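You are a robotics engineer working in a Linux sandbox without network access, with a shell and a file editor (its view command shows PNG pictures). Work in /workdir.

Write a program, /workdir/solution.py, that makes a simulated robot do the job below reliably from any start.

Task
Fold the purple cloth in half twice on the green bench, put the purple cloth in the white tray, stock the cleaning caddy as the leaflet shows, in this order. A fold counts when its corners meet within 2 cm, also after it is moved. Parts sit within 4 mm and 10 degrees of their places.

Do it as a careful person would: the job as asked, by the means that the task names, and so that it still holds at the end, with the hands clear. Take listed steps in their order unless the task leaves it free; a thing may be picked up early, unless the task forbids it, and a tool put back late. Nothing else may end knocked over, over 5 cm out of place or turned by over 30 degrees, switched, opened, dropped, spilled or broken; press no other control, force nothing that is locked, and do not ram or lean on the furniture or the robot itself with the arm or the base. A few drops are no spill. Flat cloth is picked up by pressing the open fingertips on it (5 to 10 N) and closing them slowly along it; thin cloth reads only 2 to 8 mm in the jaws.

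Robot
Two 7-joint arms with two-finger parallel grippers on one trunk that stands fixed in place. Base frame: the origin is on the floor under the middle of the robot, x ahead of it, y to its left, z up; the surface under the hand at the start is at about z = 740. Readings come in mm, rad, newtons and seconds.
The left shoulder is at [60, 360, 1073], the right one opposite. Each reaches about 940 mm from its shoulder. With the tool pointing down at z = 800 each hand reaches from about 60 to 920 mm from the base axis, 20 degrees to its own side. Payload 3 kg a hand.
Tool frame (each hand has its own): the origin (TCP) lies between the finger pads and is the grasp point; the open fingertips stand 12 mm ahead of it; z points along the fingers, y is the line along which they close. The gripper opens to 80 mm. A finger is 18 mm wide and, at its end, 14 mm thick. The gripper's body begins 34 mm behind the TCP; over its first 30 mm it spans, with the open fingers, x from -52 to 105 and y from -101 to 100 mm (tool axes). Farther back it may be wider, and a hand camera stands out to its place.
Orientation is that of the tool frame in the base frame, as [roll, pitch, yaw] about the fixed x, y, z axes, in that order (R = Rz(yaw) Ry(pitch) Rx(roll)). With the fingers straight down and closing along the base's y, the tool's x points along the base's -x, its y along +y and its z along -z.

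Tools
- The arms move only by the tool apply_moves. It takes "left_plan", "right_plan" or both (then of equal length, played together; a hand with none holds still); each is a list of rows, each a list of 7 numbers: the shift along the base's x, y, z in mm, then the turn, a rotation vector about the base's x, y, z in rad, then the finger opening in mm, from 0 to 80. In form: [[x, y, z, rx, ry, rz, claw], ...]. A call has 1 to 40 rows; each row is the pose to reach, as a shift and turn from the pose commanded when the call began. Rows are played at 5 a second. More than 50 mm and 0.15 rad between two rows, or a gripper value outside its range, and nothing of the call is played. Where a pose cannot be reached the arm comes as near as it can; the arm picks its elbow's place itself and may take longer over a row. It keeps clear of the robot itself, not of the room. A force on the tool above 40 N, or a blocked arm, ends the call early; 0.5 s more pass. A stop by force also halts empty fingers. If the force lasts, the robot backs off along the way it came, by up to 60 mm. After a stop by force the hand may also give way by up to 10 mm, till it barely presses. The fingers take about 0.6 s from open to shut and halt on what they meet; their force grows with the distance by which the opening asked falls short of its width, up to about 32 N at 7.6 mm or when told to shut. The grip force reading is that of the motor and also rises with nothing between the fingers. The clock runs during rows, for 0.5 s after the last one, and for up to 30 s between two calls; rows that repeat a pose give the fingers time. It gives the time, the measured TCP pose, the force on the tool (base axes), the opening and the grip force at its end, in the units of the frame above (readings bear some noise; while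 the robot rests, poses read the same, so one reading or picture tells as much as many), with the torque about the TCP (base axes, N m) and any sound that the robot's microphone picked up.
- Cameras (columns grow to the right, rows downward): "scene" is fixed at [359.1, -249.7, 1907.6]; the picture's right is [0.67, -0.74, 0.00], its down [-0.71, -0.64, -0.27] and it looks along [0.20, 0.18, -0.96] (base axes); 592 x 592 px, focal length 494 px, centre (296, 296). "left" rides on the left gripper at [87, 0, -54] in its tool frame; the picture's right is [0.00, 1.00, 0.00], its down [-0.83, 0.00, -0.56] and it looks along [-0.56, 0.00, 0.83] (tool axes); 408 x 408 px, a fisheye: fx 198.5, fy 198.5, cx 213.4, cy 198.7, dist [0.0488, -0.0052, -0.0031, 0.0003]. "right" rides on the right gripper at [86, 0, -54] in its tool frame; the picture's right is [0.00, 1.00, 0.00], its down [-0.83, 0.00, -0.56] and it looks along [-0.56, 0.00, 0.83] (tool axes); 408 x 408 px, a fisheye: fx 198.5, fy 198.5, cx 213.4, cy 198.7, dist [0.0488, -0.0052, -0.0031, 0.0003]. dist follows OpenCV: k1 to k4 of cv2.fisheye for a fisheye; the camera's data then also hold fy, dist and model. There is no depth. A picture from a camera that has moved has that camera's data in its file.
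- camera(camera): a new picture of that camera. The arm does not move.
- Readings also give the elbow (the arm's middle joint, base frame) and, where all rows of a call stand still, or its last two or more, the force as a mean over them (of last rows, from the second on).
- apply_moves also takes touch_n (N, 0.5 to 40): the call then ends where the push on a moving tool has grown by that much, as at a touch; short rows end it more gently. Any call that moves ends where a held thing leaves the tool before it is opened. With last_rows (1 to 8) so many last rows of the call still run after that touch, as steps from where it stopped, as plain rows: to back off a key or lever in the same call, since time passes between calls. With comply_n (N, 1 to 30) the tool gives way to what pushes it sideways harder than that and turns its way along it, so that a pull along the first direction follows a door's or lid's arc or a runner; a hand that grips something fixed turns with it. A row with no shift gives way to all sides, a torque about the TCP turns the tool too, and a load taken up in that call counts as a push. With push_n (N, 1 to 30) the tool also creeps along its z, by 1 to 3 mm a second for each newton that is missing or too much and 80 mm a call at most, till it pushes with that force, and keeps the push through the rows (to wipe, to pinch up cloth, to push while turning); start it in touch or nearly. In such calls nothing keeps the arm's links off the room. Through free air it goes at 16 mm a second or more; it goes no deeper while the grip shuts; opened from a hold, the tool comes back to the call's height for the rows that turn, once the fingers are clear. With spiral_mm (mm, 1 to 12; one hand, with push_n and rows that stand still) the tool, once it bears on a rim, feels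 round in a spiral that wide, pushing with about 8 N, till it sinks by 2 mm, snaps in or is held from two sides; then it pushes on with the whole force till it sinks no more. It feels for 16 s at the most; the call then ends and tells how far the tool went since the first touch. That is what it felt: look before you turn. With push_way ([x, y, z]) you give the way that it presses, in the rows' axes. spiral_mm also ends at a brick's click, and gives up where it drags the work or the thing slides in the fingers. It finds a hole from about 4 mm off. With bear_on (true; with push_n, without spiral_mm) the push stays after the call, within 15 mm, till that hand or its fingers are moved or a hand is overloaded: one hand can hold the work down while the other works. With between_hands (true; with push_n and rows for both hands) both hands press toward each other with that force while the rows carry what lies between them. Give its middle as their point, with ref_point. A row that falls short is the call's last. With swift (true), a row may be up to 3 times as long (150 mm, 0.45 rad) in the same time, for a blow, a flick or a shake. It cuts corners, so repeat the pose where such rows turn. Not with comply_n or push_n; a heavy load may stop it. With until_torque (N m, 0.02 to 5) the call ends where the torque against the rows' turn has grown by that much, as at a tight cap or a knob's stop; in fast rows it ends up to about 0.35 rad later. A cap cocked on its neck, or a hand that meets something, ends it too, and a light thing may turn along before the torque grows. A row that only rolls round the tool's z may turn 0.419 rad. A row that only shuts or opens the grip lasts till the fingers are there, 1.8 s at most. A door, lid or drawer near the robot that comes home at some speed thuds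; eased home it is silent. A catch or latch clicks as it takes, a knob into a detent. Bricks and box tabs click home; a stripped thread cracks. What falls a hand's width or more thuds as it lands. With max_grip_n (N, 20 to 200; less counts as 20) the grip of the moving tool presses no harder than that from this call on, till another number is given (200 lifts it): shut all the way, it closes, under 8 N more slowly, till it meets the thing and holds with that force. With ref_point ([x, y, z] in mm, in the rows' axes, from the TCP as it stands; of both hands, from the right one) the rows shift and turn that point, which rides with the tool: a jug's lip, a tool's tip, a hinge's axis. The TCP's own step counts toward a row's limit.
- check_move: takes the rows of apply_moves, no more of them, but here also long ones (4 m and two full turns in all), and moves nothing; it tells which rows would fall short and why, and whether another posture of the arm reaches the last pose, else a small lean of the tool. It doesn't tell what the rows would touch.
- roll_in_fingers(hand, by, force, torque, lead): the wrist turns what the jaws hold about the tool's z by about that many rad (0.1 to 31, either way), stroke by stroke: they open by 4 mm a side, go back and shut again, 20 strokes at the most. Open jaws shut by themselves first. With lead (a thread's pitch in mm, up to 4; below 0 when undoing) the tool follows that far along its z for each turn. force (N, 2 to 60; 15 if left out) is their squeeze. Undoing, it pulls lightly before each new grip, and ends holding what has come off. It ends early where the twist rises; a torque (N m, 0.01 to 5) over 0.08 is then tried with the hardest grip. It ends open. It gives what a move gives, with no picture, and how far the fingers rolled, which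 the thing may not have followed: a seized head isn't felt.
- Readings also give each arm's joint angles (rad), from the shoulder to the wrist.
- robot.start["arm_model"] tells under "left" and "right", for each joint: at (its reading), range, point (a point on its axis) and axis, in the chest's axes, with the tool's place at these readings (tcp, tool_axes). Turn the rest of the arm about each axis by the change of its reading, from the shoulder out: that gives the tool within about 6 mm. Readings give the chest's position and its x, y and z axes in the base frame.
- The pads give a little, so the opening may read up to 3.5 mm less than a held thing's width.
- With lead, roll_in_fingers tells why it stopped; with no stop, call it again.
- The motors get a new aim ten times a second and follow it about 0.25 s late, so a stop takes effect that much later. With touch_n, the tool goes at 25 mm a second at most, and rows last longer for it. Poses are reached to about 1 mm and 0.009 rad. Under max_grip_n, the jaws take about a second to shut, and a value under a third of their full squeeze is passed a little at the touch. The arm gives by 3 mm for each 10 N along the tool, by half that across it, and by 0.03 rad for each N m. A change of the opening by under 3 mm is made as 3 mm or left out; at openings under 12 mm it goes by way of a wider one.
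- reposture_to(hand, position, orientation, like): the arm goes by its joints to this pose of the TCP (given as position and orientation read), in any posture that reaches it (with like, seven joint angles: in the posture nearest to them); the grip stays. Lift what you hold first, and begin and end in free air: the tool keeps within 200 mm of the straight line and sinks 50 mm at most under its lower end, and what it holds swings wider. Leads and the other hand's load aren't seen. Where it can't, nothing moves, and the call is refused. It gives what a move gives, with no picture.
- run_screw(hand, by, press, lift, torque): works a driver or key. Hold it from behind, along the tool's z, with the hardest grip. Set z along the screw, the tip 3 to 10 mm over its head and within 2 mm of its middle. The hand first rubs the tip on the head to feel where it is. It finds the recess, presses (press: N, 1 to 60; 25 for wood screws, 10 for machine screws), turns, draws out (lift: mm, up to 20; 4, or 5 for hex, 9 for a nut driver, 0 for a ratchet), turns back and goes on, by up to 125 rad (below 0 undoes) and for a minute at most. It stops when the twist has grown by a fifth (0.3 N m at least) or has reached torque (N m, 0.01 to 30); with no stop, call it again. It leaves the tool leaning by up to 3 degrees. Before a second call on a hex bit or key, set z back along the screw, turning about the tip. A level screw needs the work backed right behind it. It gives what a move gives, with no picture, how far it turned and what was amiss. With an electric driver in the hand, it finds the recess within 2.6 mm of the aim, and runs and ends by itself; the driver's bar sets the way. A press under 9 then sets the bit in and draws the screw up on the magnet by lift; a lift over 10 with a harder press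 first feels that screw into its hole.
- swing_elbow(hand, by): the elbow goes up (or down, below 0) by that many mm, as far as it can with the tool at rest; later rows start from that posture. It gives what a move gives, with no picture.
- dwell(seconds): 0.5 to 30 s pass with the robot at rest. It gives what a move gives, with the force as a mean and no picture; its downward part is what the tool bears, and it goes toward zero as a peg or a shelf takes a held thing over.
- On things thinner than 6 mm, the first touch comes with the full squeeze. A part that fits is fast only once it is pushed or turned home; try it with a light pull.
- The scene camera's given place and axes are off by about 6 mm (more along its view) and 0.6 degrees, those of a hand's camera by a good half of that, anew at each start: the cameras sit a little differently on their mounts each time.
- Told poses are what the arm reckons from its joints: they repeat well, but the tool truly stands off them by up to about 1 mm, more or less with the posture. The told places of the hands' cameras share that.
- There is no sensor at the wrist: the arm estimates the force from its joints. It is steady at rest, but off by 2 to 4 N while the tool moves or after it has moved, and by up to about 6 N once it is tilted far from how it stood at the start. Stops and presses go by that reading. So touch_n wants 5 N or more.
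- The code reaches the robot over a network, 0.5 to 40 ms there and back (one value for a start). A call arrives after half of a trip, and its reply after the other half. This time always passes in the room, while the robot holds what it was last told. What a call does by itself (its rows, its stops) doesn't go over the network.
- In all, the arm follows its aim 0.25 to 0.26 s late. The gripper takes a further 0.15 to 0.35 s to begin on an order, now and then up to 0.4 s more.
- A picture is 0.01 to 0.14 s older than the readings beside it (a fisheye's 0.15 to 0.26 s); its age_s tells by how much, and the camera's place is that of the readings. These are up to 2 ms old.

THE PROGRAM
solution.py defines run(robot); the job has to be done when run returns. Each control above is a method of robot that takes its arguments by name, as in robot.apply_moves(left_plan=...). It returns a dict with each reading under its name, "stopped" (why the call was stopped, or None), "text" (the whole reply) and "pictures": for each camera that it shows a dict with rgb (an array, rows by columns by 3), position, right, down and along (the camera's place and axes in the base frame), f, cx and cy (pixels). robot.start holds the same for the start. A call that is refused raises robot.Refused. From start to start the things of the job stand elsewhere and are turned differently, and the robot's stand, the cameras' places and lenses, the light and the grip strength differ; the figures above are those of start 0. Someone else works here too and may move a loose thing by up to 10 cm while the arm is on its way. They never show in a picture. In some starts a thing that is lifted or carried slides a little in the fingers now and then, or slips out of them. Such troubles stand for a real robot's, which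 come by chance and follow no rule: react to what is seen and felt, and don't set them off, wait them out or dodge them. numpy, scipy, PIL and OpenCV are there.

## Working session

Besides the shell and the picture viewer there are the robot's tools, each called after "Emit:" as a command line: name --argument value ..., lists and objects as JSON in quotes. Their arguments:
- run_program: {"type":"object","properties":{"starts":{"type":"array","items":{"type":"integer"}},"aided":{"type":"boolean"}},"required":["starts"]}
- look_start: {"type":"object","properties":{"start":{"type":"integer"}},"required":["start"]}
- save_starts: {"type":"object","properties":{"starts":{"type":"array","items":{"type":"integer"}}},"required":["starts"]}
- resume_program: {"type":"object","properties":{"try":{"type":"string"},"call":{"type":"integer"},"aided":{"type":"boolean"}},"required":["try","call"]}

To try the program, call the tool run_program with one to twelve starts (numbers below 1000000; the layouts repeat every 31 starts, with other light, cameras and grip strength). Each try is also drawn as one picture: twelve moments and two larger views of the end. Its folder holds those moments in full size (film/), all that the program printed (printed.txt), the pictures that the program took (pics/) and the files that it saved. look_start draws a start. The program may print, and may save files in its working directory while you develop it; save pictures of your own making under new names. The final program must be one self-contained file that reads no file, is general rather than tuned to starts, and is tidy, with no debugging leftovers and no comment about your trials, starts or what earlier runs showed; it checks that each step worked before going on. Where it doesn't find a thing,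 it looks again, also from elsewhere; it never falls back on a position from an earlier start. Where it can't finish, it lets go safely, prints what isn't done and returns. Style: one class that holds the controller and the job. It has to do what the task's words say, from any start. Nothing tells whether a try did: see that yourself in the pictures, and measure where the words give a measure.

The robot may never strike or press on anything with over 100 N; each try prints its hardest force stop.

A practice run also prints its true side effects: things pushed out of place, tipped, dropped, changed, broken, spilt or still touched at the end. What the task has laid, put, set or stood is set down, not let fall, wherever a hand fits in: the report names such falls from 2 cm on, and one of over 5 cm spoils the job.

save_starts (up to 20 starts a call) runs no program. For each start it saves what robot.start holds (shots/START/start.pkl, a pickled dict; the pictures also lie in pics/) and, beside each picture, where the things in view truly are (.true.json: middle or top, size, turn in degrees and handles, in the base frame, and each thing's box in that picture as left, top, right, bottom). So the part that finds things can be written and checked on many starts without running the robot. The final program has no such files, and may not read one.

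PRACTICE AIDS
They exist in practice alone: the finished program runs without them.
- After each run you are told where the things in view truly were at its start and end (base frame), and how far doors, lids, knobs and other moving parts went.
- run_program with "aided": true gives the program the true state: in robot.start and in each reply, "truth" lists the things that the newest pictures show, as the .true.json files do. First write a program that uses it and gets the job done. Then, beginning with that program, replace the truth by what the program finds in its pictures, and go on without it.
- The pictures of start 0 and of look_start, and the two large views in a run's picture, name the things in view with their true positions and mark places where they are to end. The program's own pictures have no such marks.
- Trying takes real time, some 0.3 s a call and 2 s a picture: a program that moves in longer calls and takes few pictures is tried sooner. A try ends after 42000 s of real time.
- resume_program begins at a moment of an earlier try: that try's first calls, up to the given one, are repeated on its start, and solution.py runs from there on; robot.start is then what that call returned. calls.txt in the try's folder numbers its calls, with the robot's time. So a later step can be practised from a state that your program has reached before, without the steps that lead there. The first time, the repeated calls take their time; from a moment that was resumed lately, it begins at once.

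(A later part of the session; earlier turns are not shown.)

```bash
cd /workdir; ls runs | tail -4; cat runs/034_start0/printed.txt | grep -v '^$' | cut -c1-260
```

```text
034_start0
034_start1
034_start2
034_start4
Traceback (most recent call last):
  File "solution.py", line 602, in run
    try: MAIN(job)
         ~~~~^^^^^
  File "solution.py", line 609, in MAIN
    job.run()
    ~~~~~~~^^
  File "solution.py", line 540, in run
    self.view_from("right", 450, -300, 1050)
    ~~~~~~~~~~~~~~^^^^^^^^^^^^^^^^^^^^^^^^^^
  File "solution.py", line 366, in view_from
    return self.look(hand)
           ~~~~~~~~~^^^^^^
  File "solution.py", line 333, in look
    self.mount[hand] = self.mount_error(hand, view)
                       ~~~~~~~~~~~~~~~~^^^^^^^^^^^^
  File "solution.py", line 591, in g
    try: r=f(self,*a,**k)
           ~^^^^^^^^^^^^^
  File "solution.py", line 344, in mount_error
    frame = self.measured(hand)[1]
            ~~~~~~~~~~~~~^^^^^^
  File "solution.py", line 230, in measured
    turn = Rotation.from_euler("xyz", self.reading[f"{hand}_orientation"]).as_matrix()
                                      ~~~~~~~~~~~~^^^^^^^^^^^^^^^^^^^^^^^
KeyError: 'right_orientation'
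Traceback (most recent call last):
  File "solution.py", line 604, in run
    print('END t%.0f real %.0f'%(job.reading['time'],time.time()-t0),{n:spy.tr(n) for n in NAMES})
                                 ~~~~~~~~~~~^^^^^^^^
KeyError: 'time'
```

```bash
cd /workdir && ls -la . src dev && cat src/a_head.py
```

```text
.:
total 68
drwxr-xr-x  9 agent agent  4096 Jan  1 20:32 .
drwxr-xr-x 22 root  root   4096 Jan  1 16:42 ..
drwxr-xr-x  2 agent agent  4096 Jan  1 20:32 dev
drwxr-xr-x  2 agent agent  4096 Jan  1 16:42 pics
drwxr-xr-x 37 agent agent  4096 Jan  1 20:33 runs
drwxr-xr-x 42 agent agent  4096 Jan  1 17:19 shots
-rw-r--r--  1 agent agent 31582 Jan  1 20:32 solution.py
drwxr-xr-x  2 agent agent  4096 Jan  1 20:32 src
drwxr-xr-x  3 agent agent  4096 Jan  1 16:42 start0
drwxr-xr-x  2 agent agent  4096 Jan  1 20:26 view

dev:
total 232
drwxr-xr-x 2 agent agent  4096 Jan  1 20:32 .
drwxr-xr-x 9 agent agent  4096 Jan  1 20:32 ..
-rw-r--r-- 1 agent agent  7810 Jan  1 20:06 base0.py
-rw-r--r-- 1 agent agent   330 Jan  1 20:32 build.sh
-rw-r--r-- 1 agent agent   888 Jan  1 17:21 cam.py
-rw-r--r-- 1 agent agent   989 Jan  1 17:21 e1.py
-rw-r--r-- 1 agent agent   494 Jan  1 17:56 e10.py
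-rw-r--r-- 1 agent agent  1984 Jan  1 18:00 e11.py
-rw-r--r-- 1 agent agent  1442 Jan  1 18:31 e12.py
-rw-r--r-- 1 agent agent  1443 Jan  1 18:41 e13.py
-rw-r--r-- 1 agent agent  2147 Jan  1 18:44 e14.py
-rw-r--r-- 1 agent agent  1832 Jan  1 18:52 e15.py
-rw-r--r-- 1 agent agent  1175 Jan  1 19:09 e16.py
-rw-r--r-- 1 agent agent  1549 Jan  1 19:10 e17.py
-rw-r--r-- 1 agent agent  1848 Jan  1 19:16 e18.py
-rw-r--r-- 1 agent agent  1523 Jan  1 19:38 e19.py
-rw-r--r-- 1 agent agent   697 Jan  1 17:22 e2.py
-rw-r--r-- 1 agent agent   613 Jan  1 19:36 e20.py
-rw-r--r-- 1 agent agent  1143 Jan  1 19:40 e21.py
-rw-r--r-- 1 agent agent  1184 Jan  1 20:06 e22.py
-rw-r--r-- 1 agent agent  1904 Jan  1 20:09 e23.py
-rw-r--r-- 1 agent agent  1999 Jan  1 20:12 e24.py
-rw-r--r-- 1 agent agent  2070 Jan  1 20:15 e25.py
-rw-r--r-- 1 agent agent  1240 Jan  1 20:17 e26.py
-rw-r--r-- 1 agent agent   725 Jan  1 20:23 e27.py
-rw-r--r-- 1 agent agent  1254 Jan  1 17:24 e3.py
-rw-r--r-- 1 agent agent  1373 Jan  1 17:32 e4.py
-rw-r--r-- 1 agent agent  1217 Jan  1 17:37 e5.py
-rw-r--r-- 1 agent agent   662 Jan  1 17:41 e6.py
-rw-r--r-- 1 agent agent   746 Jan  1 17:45 e7.py
-rw-r--r-- 1 agent agent  1362 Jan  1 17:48 e8.py
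-rw-r--r-- 1 agent agent   517 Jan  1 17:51 e9.py
-rw-r--r-- 1 agent agent  3957 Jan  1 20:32 hook.py
-rw-r--r-- 1 agent agent 27580 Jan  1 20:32 job.py
-rw-r--r-- 1 agent agent  2088 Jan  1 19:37 kin.py
-rwxr-xr-x 1 agent agent   108 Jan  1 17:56 mk.sh
-rw-r--r-- 1 agent agent   687 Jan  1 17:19 mont.py
-rw-r--r-- 1 agent agent   632 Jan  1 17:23 show.py
-rw-r--r-- 1 agent agent  1329 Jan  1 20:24 t1.py
-rw-r--r-- 1 agent agent   712 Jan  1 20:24 t2.py
-rw-r--r-- 1 agent agent  1012 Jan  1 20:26 t3.py
-rw-r--r-- 1 agent agent  1614 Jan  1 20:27 t4.py
-rw-r--r-- 1 agent agent   594 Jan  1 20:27 t5.py
-rw-r--r-- 1 agent agent  1515 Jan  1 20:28 t6.py
-rw-r--r-- 1 agent agent  2337 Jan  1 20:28 t7.py
-rw-r--r-- 1 agent agent  2494 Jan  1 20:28 t8.py
-rw-r--r-- 1 agent agent   939 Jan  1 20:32 t9.py
-rw-r--r-- 1 agent agent   836 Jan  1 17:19 tab.py
-rw-r--r-- 1 agent agent   300 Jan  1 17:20 truth.py
-rw-r--r-- 1 agent agent  4198 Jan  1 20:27 vis.py

src:
total 44
drwxr-xr-x 2 agent agent  4096 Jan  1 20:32 .
drwxr-xr-x 9 agent agent  4096 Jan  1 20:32 ..
-rw-r--r-- 1 agent agent 10408 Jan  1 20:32 a_head.py
-rw-r--r-- 1 agent agent  7482 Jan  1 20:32 b_core.py
-rw-r--r-- 1 agent agent  9530 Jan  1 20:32 d_caddy.py
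-rw-r--r-- 1 agent agent   160 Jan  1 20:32 e_tail.py
"""Fold the purple cloth twice, lay it in the white tray, then stock the cleaning caddy.

Lengths are in mm and angles in degrees. A hand's "key" is (x, y, z, heading, pitch, lean):
the place of its fingertips, the direction of the line along which they close, how far the
fingers point along that line, and how far they point toward their camera's side.
"""

import cv2
import numpy as np
from scipy.ndimage import map_coordinates
from scipy.spatial.transform import Rotation

BENCH = 740.0
HANDS = ("left", "right")
SIDE = {"left": 1, "right": -1}
UP = np.array([0.0, 0.0, 1.0])
FINGERTIP = 12.0
BENCH_GREEN = np.array([72.0, 108.0, 80.0], np.float32)

# Hue, half its range and least saturation, in a picture balanced on the bench's green.
HUES = {"green": (133, 27, 0.17), "teal": (180, 16, 0.3), "blue": (220, 17, 0.42),
        "red": (2, 12, 0.5), "orange": (26, 10, 0.55), "yellow": (46, 11, 0.52)}


def lathe(*profile, y=0.0):
    """Corner points of a convex round body, from its (height, radius) pairs."""
    turn = np.linspace(0, 2 * np.pi, 32, endpoint=False)
    return np.array([[r * np.cos(a), y + r * np.sin(a), z] for z, r in profile for a in turn])


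def block(xs, ys, zs, pitch=None):
    """Corner points of a box or, with a pitch, points all through it."""
    spans = [np.linspace(a, b, int(abs(b - a) / pitch) + 2 if pitch else 2) for a, b in (xs, ys, zs)]
    return np.stack(np.meshgrid(*spans), -1).reshape(-1, 3)


def bands(radius, *heights):
    """Points on the side of a round body that faces along x."""
    return np.array([[radius * np.cos(a), radius * np.sin(a), z] for z in heights for a in (-0.8, 0, 0.8)])


# The parts in the leaflet's order: the convex pieces of their shape, spots that show their
# colours, the height and width of the grip, and their socket's place along the caddy.
PARTS = {
    "mister": dict(
        shape=[lathe((0, 16.4), (73, 16.4), (78, 15.2), (82, 12.5)), lathe((82, 12.3), (88, 12.3)),
               lathe((88, 10), (96, 10)), lathe((96, 6), (109, 6))],
        spots=[("teal", bands(16, 6, 16, 25, 74, 78)), ("white", bands(16, 42, 58))],
        grip=77, width=33, socket=86.3),
    "cap": dict(
        shape=[lathe((0, 13), (26, 13))],
        spots=[("white", np.vstack([bands(12, 7, 18), lathe((26, 9))[::4]])),
               ("green", np.vstack([bands(18, 0), bands(-18, 26), block((0, 0), (-18, 18), (6, 20))]))],
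        grip=17, width=26, socket=86.3),
    "blower": dict(
        shape=[lathe((0, 12.9), (26, 12.9)), lathe((82, 4.6), (117, 2.2)),
               lathe((24, 12), (35, 19.6), (44, 22.4), (52, 22.9), (62, 21), (72, 16.2), (81, 9.3))],
        spots=[("red", np.vstack([bands(21, 42, 52, 62), bands(-13, 72), block((0, 0), (-19, 19), (48, 58))]))],
        grip=97, width=9, socket=33.2),
    "brush": dict(
        shape=[lathe((0, 7.7), (63, 7.7)), lathe((63, 6.6), (77, 6.6)),
               lathe((77, 7.2), (94, 9.8), (101, 8.7), (105, 5))],
        spots=[("yellow", bands(6.5, 6, 20, 34, 48)), ("dark", bands(7, 88, 100))],
        grip=72, width=15, socket=-12.5),
    "swab tube": dict(
        shape=[lathe((0, 10.7), (70, 10.7)), lathe((70, 11.4), (82, 11.4))],
        spots=[("blue", bands(10, 5, 14, 23)), ("white", np.vstack([bands(10, 38, 52), lathe((82, 7))[::8]]))],
        grip=66, width=23, socket=-52.3),
    "squeegee": dict(
        shape=[block((-26, 26), (-6, 6), (0, 52)), block((-24, 24), (-2, 2), (52, 62))],
        spots=[("orange", block((-23, 23), (-4, 4), (4, 38), pitch=16))],
        grip=46, width=52, socket=-94.4),
}

CADDY_FLOOR, CADDY_RIM = 6.0, 34.0
CADDY = dict(
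    shape=[block((-34, 34), (-114, 114), (0, 6)), lathe((6, 22), (34, 22.5), y=86.3),
           lathe((6, 18), (34, 18), y=33.2), lathe((6, 13), (34, 13), y=-12.5),
           lathe((6, 16), (34, 16), y=-52.3), block((-31, 31), (-105, -83.8), (6, 32))],
    spots=[("dark", block((-28, -28), (-105, 105), (6, 6), pitch=20)),
           ("dark", block((28, 28), (-105, 105), (6, 6), pitch=20)),
           ("green", np.vstack([block((-44, -44), (-105, 105), (0, 0), pitch=30),
                                block((-25, 25), (-135, 135), (0, 0))]))])

# The gripper without its fingers, in its tool frame: body, camera, stalk, plug and wrist.
GRIPPER = np.vstack([block((-22, 22), (-101, 101), (-35, -105), pitch=12),
                     block((76, 113), (-17, 17), (-47, -85), pitch=12),
                     block((25, 80), (-6, 6), (-68, -100), pitch=12),
                     block((-53, -27), (-19, 19), (-44, -86), pitch=12),
                     block((-46, 46), (-46, 46), (-105, -200), pitch=24)])


def axes(heading):
    """The level unit vectors along a heading and to its left."""
    c, s = np.cos(np.radians(heading)), np.sin(np.radians(heading))
    return np.array([c, s, 0.0]), np.array([-s, c, 0.0])


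def tool_pose(hand, key):
    """The TCP and the tool's axes for a key."""
    side = SIDE[hand]
    turn = Rotation.from_euler("ZYX", [key[3], -key[4], side * key[5]], degrees=True).as_matrix()
    frame = turn @ np.array([[0, side, 0], [side, 0, 0], [0, 0, -1.0]])
    return np.array(key[:3], float) - FINGERTIP * frame[:, 2], frame


def placed(points, poses):
    """The points of a thing at each of the poses (x, y, z, heading)."""
    poses = np.atleast_2d(poses)[:, :, None]
    c, s = np.cos(np.radians(poses[:, 3])), np.sin(np.radians(poses[:, 3]))
    x, y, z = points.T
    return np.stack([poses[:, 0] + c * x - s * y, poses[:, 1] + s * x + c * y, poses[:, 2] + z], -1)


def project(view, points):
    """Where points show in a hand camera's fisheye picture."""
    rays = np.asarray(points, float) - view["position"]
    x, y, z = rays @ view["right"], rays @ view["down"], rays @ view["along"]
    radius = np.hypot(x, y) + 1e-9
    angle = np.minimum(np.arctan2(radius, z), 1.6)
    scale = angle * np.polyval([*view["dist"][::-1], 1], angle * angle) / radius
    return np.stack([view["cx"] + view["f"] * scale * x, view["cy"] + view["fy"] * scale * y], -1)


def sample(image, pixels):
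    """An image's values at any pixels, 0 outside it."""
    if image.ndim == 3:
        return np.stack([sample(image[..., k], pixels) for k in range(3)], -1)
    return map_coordinates(image, pixels.reshape(-1, 2).T[::-1], order=1).reshape(pixels.shape[:-1])


def colour_maps(rgb):
    """The picture balanced on the bench's green, and how well each pixel fits each colour."""
    def ramp(value, middle, width):
        return np.clip((value - middle) / width + 0.5, 0, 1)

    image = cv2.GaussianBlur(rgb.astype(np.float32), (0, 0), 0.6)
    hue, saturation, value = cv2.split(cv2.cvtColor(image, cv2.COLOR_RGB2HSV))
    bench = (hue > 100) & (hue < 175) & (saturation > 0.22) & (value > 25)
    if bench.sum() > 500:
        image = image * BENCH_GREEN / np.median(image[bench], axis=0)
    hue, saturation, value = cv2.split(cv2.cvtColor(image, cv2.COLOR_RGB2HSV))
    maps = {name: ramp(half, np.abs((hue - middle + 180) % 360 - 180), 6) * ramp(saturation, least, 0.1)
            * ramp(value, 18, 10) for name, (middle, half, least) in HUES.items()}
    red, green, blue = cv2.split(image)
    maps["purple"] = ramp(np.minimum(blue - green, 2 * (red - green)) / (red + green + blue + 30), 0.045, 0.05)
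    maps["white"] = ramp(0.19, saturation, 0.08) * ramp(value, 70, 20)
    maps["dark"] = ramp(0.2, saturation * value / (value + 15), 0.08) * ramp(90, value, 20) * ramp(value, 6, 4)
    return dict(maps, image=image)


def search(score, centre, spans, rounds=3, steps=9):
    """The best-scoring values on a grid round a centre that narrows in each round."""
    centre, spans = np.array(centre, float), np.array(spans, float)
    ticks = [np.linspace(-1, 1, steps) if span else [0] for span in spans]
    grid = np.stack(np.meshgrid(*ticks), -1).reshape(-1, len(spans))
    for _ in range(rounds):
        trials = centre + grid * spans
        values = score(trials)
        centre, spans = trials[np.argmax(values)], spans * 3 / (steps - 1)
    return centre, values.max()


def silhouette(view, shape, pose):
    """Points of a shape on its outline in a picture, and the outline's outward normals."""
    rings = []
    for piece in shape:
        pixels = project(view, placed(piece, pose)[0]).astype(np.float32)
        hull = piece[cv2.convexHull(pixels, returnPoints=False)[:, 0]]
        points = np.array([a + (b - a) * (k + 0.5) / n for a, b in zip(hull, np.roll(hull, -1, 0))
                           for n in [max(1, int(np.linalg.norm(b - a) / 3))] for k in range(n)])
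        rings.append((points, project(view, placed(points, pose)[0]).astype(np.float32)))
    kept = []
    for points, pixels in rings:
        tangents = np.roll(pixels, -1, 0) - np.roll(pixels, 1, 0)
        normals = tangents[:, ::-1] * [1, -1] / (np.linalg.norm(tangents, axis=1)[:, None] + 1e-9)
        kept += [(point, normal) for point, normal, pixel in zip(points, normals, pixels + normals)
                 if all(cv2.pointPolygonTest(other, tuple(pixel), False) < 0
                        for _, other in rings if other is not pixels)]
    return [np.array(column) for column in zip(*kept)]


def colour_fit(views, thing, poses, round_body=False):
    """For each pose, how well the views show the thing's colours there, from 0 to 1."""
    total = 0
    for view in views:
        facing = np.array(poses, float, ndmin=2)
        if round_body:
            toward = view["position"][:2] - facing[:, :2]
            facing[:, 3] = np.degrees(np.arctan2(toward[:, 1], toward[:, 0]))
        shares = [sample(view[colour], project(view, placed(spots, facing))).mean(1)
                  for colour, spots in thing["spots"]]
        total = total + np.prod(shares, axis=0)
    return total / len(views)


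def edge_fit(views, thing, pose, spans):
    """The pose near a guess at which the thing's outline lies best on the views' edges."""
    outlines = [silhouette(view, thing["shape"], pose) for view in views]

    def score(poses):
        total = 0
        for view, (points, normals) in zip(views, outlines):
            pixels = project(view, placed(points, poses))
            step = sample(view["image"], pixels + normals) - sample(view["image"], pixels - normals)
            contrast = np.linalg.norm(step, axis=-1)
            total = total + (contrast / (contrast + 30)).mean(1)
        return total

    return search(score, pose, spans, rounds=4)[0]
```

```bash
cd /workdir && cat src/b_core.py && cat src/e_tail.py && cat dev/hook.py && cat dev/build.sh
```

```text
class Job:
    """The controller of both arms, and the job that they do."""

    def __init__(self, robot):
        self.robot = robot
        self.reading = robot.start
        self.key, self.aim, self.gap, self.mount = {}, {}, {}, {}
        for hand in HANDS:
            self.key[hand] = np.array([0, 0, 0, 90.0 * SIDE[hand], 0, 0])
            self.gap[hand] = min(80.0, self.reading[f"{hand}_finger_gap"])
            self.resync(hand)
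        self.edge = self.back = self.caddy = None
        self.standing = {}

    # Motion

    def measured(self, hand):
        turn = Rotation.from_euler("xyz", self.reading[f"{hand}_orientation"]).as_matrix()
        return np.array(self.reading[f"{hand}_position"], float), turn

    def fingertips(self, hand):
        position, frame = self.measured(hand)
        return position + FINGERTIP * frame[:, 2]

    def resync(self, hand):
        """Take the measured pose as the commanded one, as the robot does after a stop."""
        self.aim[hand] = self.measured(hand)
        self.key[hand][:3] = self.fingertips(hand)

    def jaws(self, hand):
        return self.reading[f"{hand}_finger_gap"]

    def row(self, hand, key):
        position, frame = tool_pose(hand, key)
        turn = Rotation.from_matrix(frame @ self.aim[hand][1].T).as_rotvec()
        return [float(value) for value in (*(position - self.aim[hand][0]), *turn, self.gap[hand])]

    def steps(self, paths, stride, turn):
        """Keys in even steps from the present ones along the hands' paths."""
        keys = np.array([[self.key[hand], *path] for hand, path in paths.items()], float).swapaxes(0, 1)
        steps = []
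        for a, b in zip(keys, keys[1:]):
            count = max(np.linalg.norm((b - a)[:, :3], axis=1).max() / stride,
                        np.abs(b - a)[:, 3:].sum(1).max() / turn, 1)
            steps += list(np.linspace(a, b, int(np.ceil(count)) + 1)[1:])
        return steps

    def move(self, paths, stride=35.0, turn=6.5, hold=1, may_stop=False, **options):
        """Play the hands' paths of keys together. Tells whether they ran to their end."""
        steps = self.steps(paths, stride, turn)
        steps += steps[-1:] * hold
        for first in range(0, len(steps), 40):
            batch = np.array(steps[first:first + 40])
            plans = {f"{hand}_plan": [self.row(hand, key) for key in batch[:, i]] for i, hand in enumerate(paths)}
            self.reading = self.robot.apply_moves(**plans, **options)
            short = "out of reach" in self.reading["text"]
            trouble = self.reading["stopped"] or (short and "a pose was out of reach")
            for i, hand in enumerate(paths):
                self.key[hand], self.aim[hand] = batch[-1, i].copy(), tool_pose(hand, batch[-1, i])
                if trouble:
                    self.key[hand] = min(batch[:, i], key=lambda key: self.distance(hand, key)).copy()
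                if trouble or "push_n" in options:
                    self.resync(hand)
            if trouble and not may_stop:
                raise RuntimeError(f"a move ended early: {trouble}")
            if trouble:
                return False
        return True

    def distance(self, hand, key):
        (position, frame), (now, facing) = tool_pose(hand, key), self.measured(hand)
        return np.linalg.norm(position - now) + 100 * np.linalg.norm(frame - facing)

    def shifted(self, hand, shift):
        return self.key[hand] + [*shift, 0, 0, 0]

    def shift(self, hands, shift, **options):
        return self.move({hand: [self.shifted(hand, shift)] for hand in hands}, **options)

    def settle(self, hand, key):
        """Go to a key and take out what the arm misses it by."""
        self.move({hand: [key]}, stride=15)
        miss = key[:3] - self.fingertips(hand)
        if np.linalg.norm(miss) > 0.5:
            self.shift([hand], miss)
        self.key[hand] = np.array(key, float)
        self.aim[hand] = (self.measured(hand)[0], self.aim[hand][1])

    def set_jaws(self, hands, gap, **options):
        for hand in hands:
            self.gap[hand] = gap
        self.shift(hands, (0, 0, 0), hold=2, may_stop=True, **options)

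    def in_reach(self, hand, path):
        rows = [self.row(hand, step[0]) for step in self.steps({hand: path}, 150, 45)]
        try:
            return "every row is in reach" in self.robot.check_move(**{f"{hand}_plan": rows})["text"]
        except self.robot.Refused:
            return False

    def reposture(self, hand, key, like):
        position, frame = tool_pose(hand, key)
        orientation = Rotation.from_matrix(frame).as_euler("xyz")
        self.reading = self.robot.reposture_to(hand=hand, position=position.tolist(),
                                               orientation=orientation.tolist(), like=list(like))
        self.key[hand], self.aim[hand] = np.array(key, float), (position, frame)
        if self.reading["stopped"]:
            self.resync(hand)
            raise RuntimeError(f"a change of posture ended early: {self.reading['stopped']}")

    # Cameras

    def look(self, hand):
        """A new picture from a hand's camera, with its place corrected and its colour maps."""
        self.reading = self.robot.camera(camera=hand)
        picture = self.reading["pictures"][hand]
        view = {name: np.array(picture[name], float)
                for name in ("position", "right", "down", "along", "f", "fy", "cx", "cy", "dist")}
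        view.update(colour_maps(picture["rgb"]))
        if hand not in self.mount:
            self.mount[hand] = self.mount_error(hand, view)
        view["position"] += self.measured(hand)[1] @ self.mount[hand]
        return view

    def mount_error(self, hand, view):
        """How far a camera sits off its told place, from the edges of the open finger pads."""
        lines = [((49.2, -3), (49.2, 8), (1, 0)), ((40.5, 9.9), (47.5, 9.9), (0, 1)),
                 ((47, -7), (41, -12.5), (0.68, -0.73))]
        points = np.array([[9, side * y, z] for side in (1, -1) for a, b, _ in lines
                           for y, z in np.linspace(a, b, 7)])
        normals = np.array([[0, side * y, z] for side in (1, -1) for *_, (y, z) in lines for _ in range(7)])
        frame = self.measured(hand)[1]
        tcp = view["position"] - frame @ [86.5, 0, -53.7]

        def score(errors, grey, width):
            outer, inner = [sample(grey, project(view, tcp + (points + s * normals - errors[:, None]) @ frame.T))
                            for s in (width, -width)]
            return (outer - inner).mean(1)

        grey = view["image"].mean(2)
        rough, _ = search(lambda errors: score(errors, np.log(grey + 15), 2.0), (0, 0, 0), (13, 9, 13), 1, 19)
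        return search(lambda errors: score(errors, grey, 0.7), rough, (2, 2, 2), 4)[0]

    def plan_view(self, views, colour, xs, ys, height=0.0):
        """How much of a colour any of the views shows on a level grid: rows by x, columns by y."""
        grid = np.stack(np.meshgrid(xs, ys, [BENCH + height], indexing="ij"), -1)[:, :, 0]
        return np.max([sample(view[colour], project(view, grid)) for view in views], axis=0)

    def view_from(self, hand, x, y, z=1000.0):
        """Look ahead and down from above the things on the bench."""
        key = np.array([x, y, z, 90 * SIDE[hand], 0, 0])
        rise = self.shifted(hand, UP * max(0, min(z, 900) - self.key[hand][2]))
        self.move({hand: [rise, key]}, stride=45, turn=8)
        return self.look(hand)

    def run(self):
        self.edge = 452.0
        self.view_from("right", 450, -300, 1050)
        self.stock_caddy()


def run(robot):
    Job(robot).run()

# ---- development only
import pickle, traceback, time, functools
np.set_printoptions(precision=1,suppress=True,linewidth=200)
NAMES={'mister':'teal mister','cap':'white mister cap','blower':'red dust blower','brush':'yellow lens brush','swab tube':'blue swab tube','squeegee':'orange squeegee','caddy':'cleaning caddy','cloth':'purple cloth','tray':'tray'}
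class Spy:
    def __init__(s,r): s.r=r; s.start=r.start; s.Refused=r.Refused; s.T={}; s.n=0; s.note(r.start); s.seen={}; s.pics=[]; s.where=''
    def note(s,st):
        t=st.get('truth') or []; t=t.get('things',[]) if isinstance(t,dict) else t
        s.T.update({x['name']:x for x in t})
    def __getattr__(s,n):
        f=getattr(s.r,n)
        def g(**k):
            st=f(**k); s.n+=1
            if n=='check_move':
                if 'every row' not in st['text']: print('   check',st['text'][:140].replace('\n',' '))
                return st
            s.note(st)
            ex=[l for l in st['text'].split('\n') if not l.startswith(('left_','right_','time','chest','left joints','right joints','truth'))]
            if n=='camera':
                c=k['camera']; s.pics.append(dict(call=s.n,cam=c,where=s.where,pic={a:b for a,b in st['pictures'][c].items()},read={a:b for a,b in st.items() if a not in('pictures','text','truth')},truth=dict(s.T)))
            elif ex or st['stopped']: print('   #%d t%.0f'%(s.n,st['time']),[e[:150] for e in ex],'L',st['left_position'],st['left_force'],st['left_finger_gap'],'R',st['right_position'],st['right_force'],st['right_finger_gap'])
            for nm,x in s.T.items():
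                if nm in NAMES.values() and ('centre' in x or 'top' in x):
                    c=np.array(x.get('centre',x.get('top')))
                    if nm in s.seen and np.linalg.norm(c-s.seen[nm])>8 and min(np.linalg.norm(s.seen[nm]-st[h+'_position']) for h in HANDS)>110 and s.where.split(':')[-1] not in nm and nm!='purple cloth': print('   MOVED #%d'%s.n,nm,s.seen[nm],'->',c,x.get('tilt'))
                    s.seen[nm]=c
            return st
        return g
    def tr(s,name):
        x=s.T.get(NAMES[name])
        if not x: return None
        if name=='cloth': return np.array(x['own_corners']).astype(int).tolist(),x['top_z'],x['lies_open']
        if name=='tray': return x['top'],x['yaw']
        return x['centre'][:2],x['foot_top_z'][0],x['yaw'],x['tilt']
def short(v):
    if isinstance(v,dict): return '{..}' if 'image' in v else {k:short(x) for k,x in v.items()}
    if isinstance(v,(list,tuple)): return '['+' '.join(str(short(x)) for x in v)+']'
    if isinstance(v,(float,np.floating)): return round(float(v),2)
    return str(v) if isinstance(v,np.ndarray) else v
def trace(name):
    f=getattr(Job,name)
    def g(self,*a,**k):
        spy=self.robot; old=spy.where; part=a[0] if a and isinstance(a[0],str) and a[0] in NAMES else None
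        spy.where=name+(':'+part if part else '') if not (old and name.startswith('find')) else old
        try: r=f(self,*a,**k)
        finally: spy.where=old
        who=part or ('caddy' if 'caddy' in name else 'tray' if name=='find_tray' else 'cloth' if name in CLOTHY else None)
        print('#%d t%.0f'%(spy.n,self.reading['time']),name,part or '',short(r),'| true',spy.tr(who) if who else '', 'jaws',self.jaws('left'),self.jaws('right'))
        return r
    setattr(Job,name,g)
CLOTHY=[n for n in dir(Job) if any(w in n for w in ('cloth','fold','tail','hem','drape','lay','carry','slide'))]
for n in ['find_caddy','find_part','plan_grip','take','put','mount_error','find_tray','find_edge','press_cap','held_pose']+CLOTHY:
    if hasattr(Job,n): trace(n)
def run(robot):
    spy=Spy(robot); job=Job(spy); t0=time.time()
    try: MAIN(job)
    except Exception: traceback.print_exc(file=__import__('sys').stdout)
    print('END t%.0f real %.0f'%(job.reading['time'],time.time()-t0),{n:spy.tr(n) for n in NAMES})
    pickle.dump(spy.pics,open('pics.pkl','wb'))
    if QUIET_TAIL: print('\n'*60)
#!/bin/bash
# build.sh [dev "main code"]
cd /workdir; cat src/[a-e]_*.py > dev/job.py
if [ "$1" = dev ]; then (cat dev/job.py; cat dev/hook.py; echo "QUIET_TAIL=True"; echo "def MAIN(job):"; echo "    ${2:-job.run()}") > solution.py; else cp dev/job.py solution.py; fi
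python -c "import ast;ast.parse(open('solution.py').read())"
```

```bash
cd /workdir && cat src/d_caddy.py
```

```text
    # Finding the caddy and its parts

    def find_caddy(self, views):
        ys = np.arange(-50.0, 750, 8)
        poses = [(x, y, BENCH, heading) for x in np.arange(self.edge + 35, self.edge + 230, 8)
                 for y in ys for heading in range(-30, 31, 6)]
        rough = poses[np.argmax(colour_fit(views, CADDY, poses))]
        pose, fit = search(lambda trials: colour_fit(views, CADDY, trials), rough, (8, 8, 0, 5))
        if fit < 0.3:
            return None
        return edge_fit(views, CADDY, pose, (6, 6, 0, 3))

    def find_part(self, name, views, near=None):
        """The pose at which a part stands, and how well it fits; near a pose or anywhere."""
        part, round_body = PARTS[name], name != "squeegee"
        turns = [0] if round_body else range(-90, 90, 15)
        if near is None:
            near = [(x, y, BENCH, heading) for x in np.arange(self.edge + 10, self.back, 5)
                    for y in self.caddy[1] + np.arange(-330, 330, 5) for heading in turns]
            near = near[np.argmax(colour_fit(views, part, near, round_body))]
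        pose, fit = search(lambda trials: colour_fit(views, part, trials, round_body), near,
                           (6, 6, 0, 0 if round_body else 14))
        return edge_fit(views, part, pose, (4, 4, 0, 0 if round_body else 9)), fit

    def survey(self, names):
        """Find the caddy and the named parts, from more places as long as one is missing."""
        middle = 300.0 if self.caddy is None else self.caddy[1]
        views = [self.view_from("left", 620, middle + 120, 960), self.view_from("left", 620, middle - 120, 960)]
        for x, y, z in ((540, 0, 1000), (760, 0, 1020), (700, 260, 980), (700, -260, 980)):
            views.append(self.view_from("left", x, middle + y, z))
            self.caddy = self.find_caddy(views)
            if self.caddy is None:
                continue
            xs = np.arange(self.caddy[0] + 150, 1150, 2)
            ys = self.caddy[1] + np.arange(-220, 40, 4)
            bare = np.maximum(self.plan_view(views, "green", xs, ys), self.plan_view(views, "purple", xs, ys))
            self.back = xs[np.argmax(bare.mean(1) < 0.15)]
            found = {name: self.find_part(name, views) for name in names}
            if all(fit > 0.25 for _, fit in found.values()):
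                self.standing.update({name: pose for name, (pose, _) in found.items()})
                return
        raise RuntimeError("the caddy or one of its parts can't be found standing on the bench")

    # Stocking the caddy

    def socket(self, name):
        """The pose that a part has in the caddy."""
        foot = CADDY_FLOOR + (88 if name == "cap" else 0)
        return np.append(placed(np.array([[0, PARTS[name]["socket"], foot]]), self.caddy)[0, 0], self.caddy[3])

    def grip_key(self, name, pose, heading, lean):
        """The left hand's key with its pads on a part that stands at a pose."""
        key = np.array([0, 0, 0, heading, 0, lean], float)
        key[:3] = pose[:3] + UP * PARTS[name]["grip"] + FINGERTIP * tool_pose("left", key)[1][:, 2]
        return key

    def clearance(self, name, key):
        """The room that the left hand has at a key, to all but the part that it is to hold."""
        half = PARTS[name]["width"] / 2 + 9
        fingers = np.vstack([block((-10, 10), (half, half + 14), (12, -8), pitch=7),
                             block((-11, 11), (half + 8, half + 27), (-14, -35), pitch=7)])
        position, frame = tool_pose("left", key)
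        body = position + GRIPPER @ frame.T
        points = np.vstack([body, position + np.vstack([fingers, fingers * [1, -1, 1]]) @ frame.T])
        room = [body[:, 2].min() - BENCH - 15, (self.back + 0.35 * (points[:, 2] - BENCH) - points[:, 0]).min()]
        solids = [placed(piece, pose)[0] for other, pose in self.standing.items()
                  if other != name and (name, other) != ("cap", "mister") for piece in PARTS[other]["shape"]]
        for solid in solids + [placed(piece, self.caddy)[0] for piece in CADDY["shape"][1:]]:
            (x, y), radius = cv2.minEnclosingCircle(solid[:, :2].astype(np.float32))
            beside = np.hypot(points[:, 0] - x, points[:, 1] - y) - radius
            room.append(np.maximum(beside, points[:, 2] - solid[:, 2].max()).min())
        return min(room)

    def sight(self, name, key, pose):
        """How far other parts stand from the left camera's line of sight to a part."""
        position, frame = tool_pose("left", key)
        line = np.linspace(position + 87 * frame[:, 0], pose[:3], 12)[:, :2]
        return min([np.linalg.norm(line - other[:2], axis=1).min() for other in self.standing.values()
                    if np.linalg.norm(other[:2] - pose[:2]) > 10] + [60])

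    def grips(self, name, pose, lean, liked):
        """Keys at which the left hand can hold a part at a pose, best first, with their merit."""
        headings = np.arange(-90, 196, 7.5)
        if name == "squeegee":
            headings = [h for h in pose[3] + np.arange(-360, 361, 180) if -110 <= h <= 200]
        keys = [self.grip_key(name, pose, heading, lean) for heading in headings]
        rooms = [self.clearance(name, key) for key in keys]
        merits = [min(room, 14) + self.sight(name, key, pose) / 10 - abs(key[3] - liked) / 60
                  for key, room in zip(keys, rooms)]
        return [(merits[i], keys[i]) for i in np.argsort(merits)[::-1] if rooms[i] > 1]

    def route(self, start, goal, height):
        """From one key over the standing parts to another, turning clear of the leaflet."""
        start, goal = [np.array([*key[:2], max(key[2], height), *key[3:]]) for key in (start, goal)]
        aside = [np.array([min(key[0], self.back - 120), *key[1:]]) for key in (start, goal)]
        return [start, *aside, goal]

    def plan_grip(self, name):
        """Keys at which to take a part and to set it in the caddy, clear of things and in reach."""
        plans = []
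        for lean in (0, -12, 12, -22, 22):
            for merit_put, put in self.grips(name, self.socket(name), lean, 90)[:3]:
                plans += [(merit_put + merit - abs(lean) / 4, take, put)
                          for merit, take in self.grips(name, self.standing[name], lean, put[3])[:5]]
        for _, take, put in sorted(plans, key=lambda plan: -plan[0])[:40]:
            path = [*self.route(self.key["left"], take, BENCH + 140), take,
                    *self.route(take, put, take[2] + 140), put]
            if self.in_reach("left", path):
                return take, put
        raise RuntimeError(f"no way to grip the {name}")

    def take(self, name):
        """Grip a part and lift it. Returns the key at which to set it down, or None after a miss."""
        part = PARTS[name]
        take, put = self.plan_grip(name)
        self.gap["left"] = 80.0
        top = BENCH + max(piece[:, 2].max() for piece in part["shape"])
        hover = np.array([*take[:2], top + 18, *take[3:]])
        self.move({"left": self.route(self.key["left"], take, BENCH + 140)}, stride=45, turn=8, hold=0)
        self.set_jaws(["left"], part["width"] + 18)
        self.move({"left": [hover]}, stride=20)
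        pose, fit = self.find_part(name, [self.look("left")], self.standing[name])
        if fit < 0.3 or np.linalg.norm(pose[:2] - self.standing[name][:2]) > 6:
            return None
        heading = take[3] + (pose[3] - self.standing[name][3] if name == "squeegee" else 0)
        self.standing[name] = pose
        take = self.grip_key(name, pose, heading, take[5])
        self.settle("left", np.array([*take[:2], hover[2] - 10, *take[3:]]))
        if not self.move({"left": [take]}, stride=10, touch_n=7, may_stop=True):
            return None
        self.settle("left", take)
        self.set_jaws(["left"], 0, max_grip_n=20)
        if not part["width"] - 5 < self.jaws("left") < part["width"] + 3:
            self.set_jaws(["left"], part["width"] + 18)
            return None
        del self.standing[name]
        return put

    def put(self, name, put):
        """Carry the held part to its socket and set it in."""
        part = PARTS[name]
        self.move({"left": self.route(self.key["left"], put, self.key["left"][2] + 135)}, stride=30, hold=0)
        rim = 24 if name == "cap" else CADDY_RIM - CADDY_FLOOR
        self.move({"left": [put + [0, 0, rim + 10, 0, 0, 0]]}, stride=20)
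        view = self.look("left")
        self.caddy = edge_fit([view], CADDY, self.caddy, (3, 3, 0, 1.5))
        goal = self.socket(name)
        if name == "cap":
            goal[:2] = self.standing["mister"][:2]
        put = self.grip_key(name, goal, put[3], put[5])
        self.settle("left", put + [0, 0, rim + 4, 0, 0, 0])
        self.move({"left": [put]}, stride=6, touch_n=7, may_stop=True)
        if name == "cap":
            self.move({"left": [self.key["left"]]}, hold=8, push_n=28, push_way=[0, 0, -1], may_stop=True)
        self.set_jaws(["left"], part["width"] + 14)
        self.shift(["left"], UP * (BENCH + 140 - self.key["left"][2]), stride=15)
        pose, fit = self.find_part(name, [self.look("left")], goal)
        self.standing[name] = pose
        return fit

    def stock_caddy(self):
        self.survey(list(PARTS))
        for name in PARTS:
            for _ in range(4):
                put = self.take(name)
                if put is not None:
                    self.put(name, put)
                    break
                self.survey([other for other in PARTS if self.standing[other][2] == BENCH])
```

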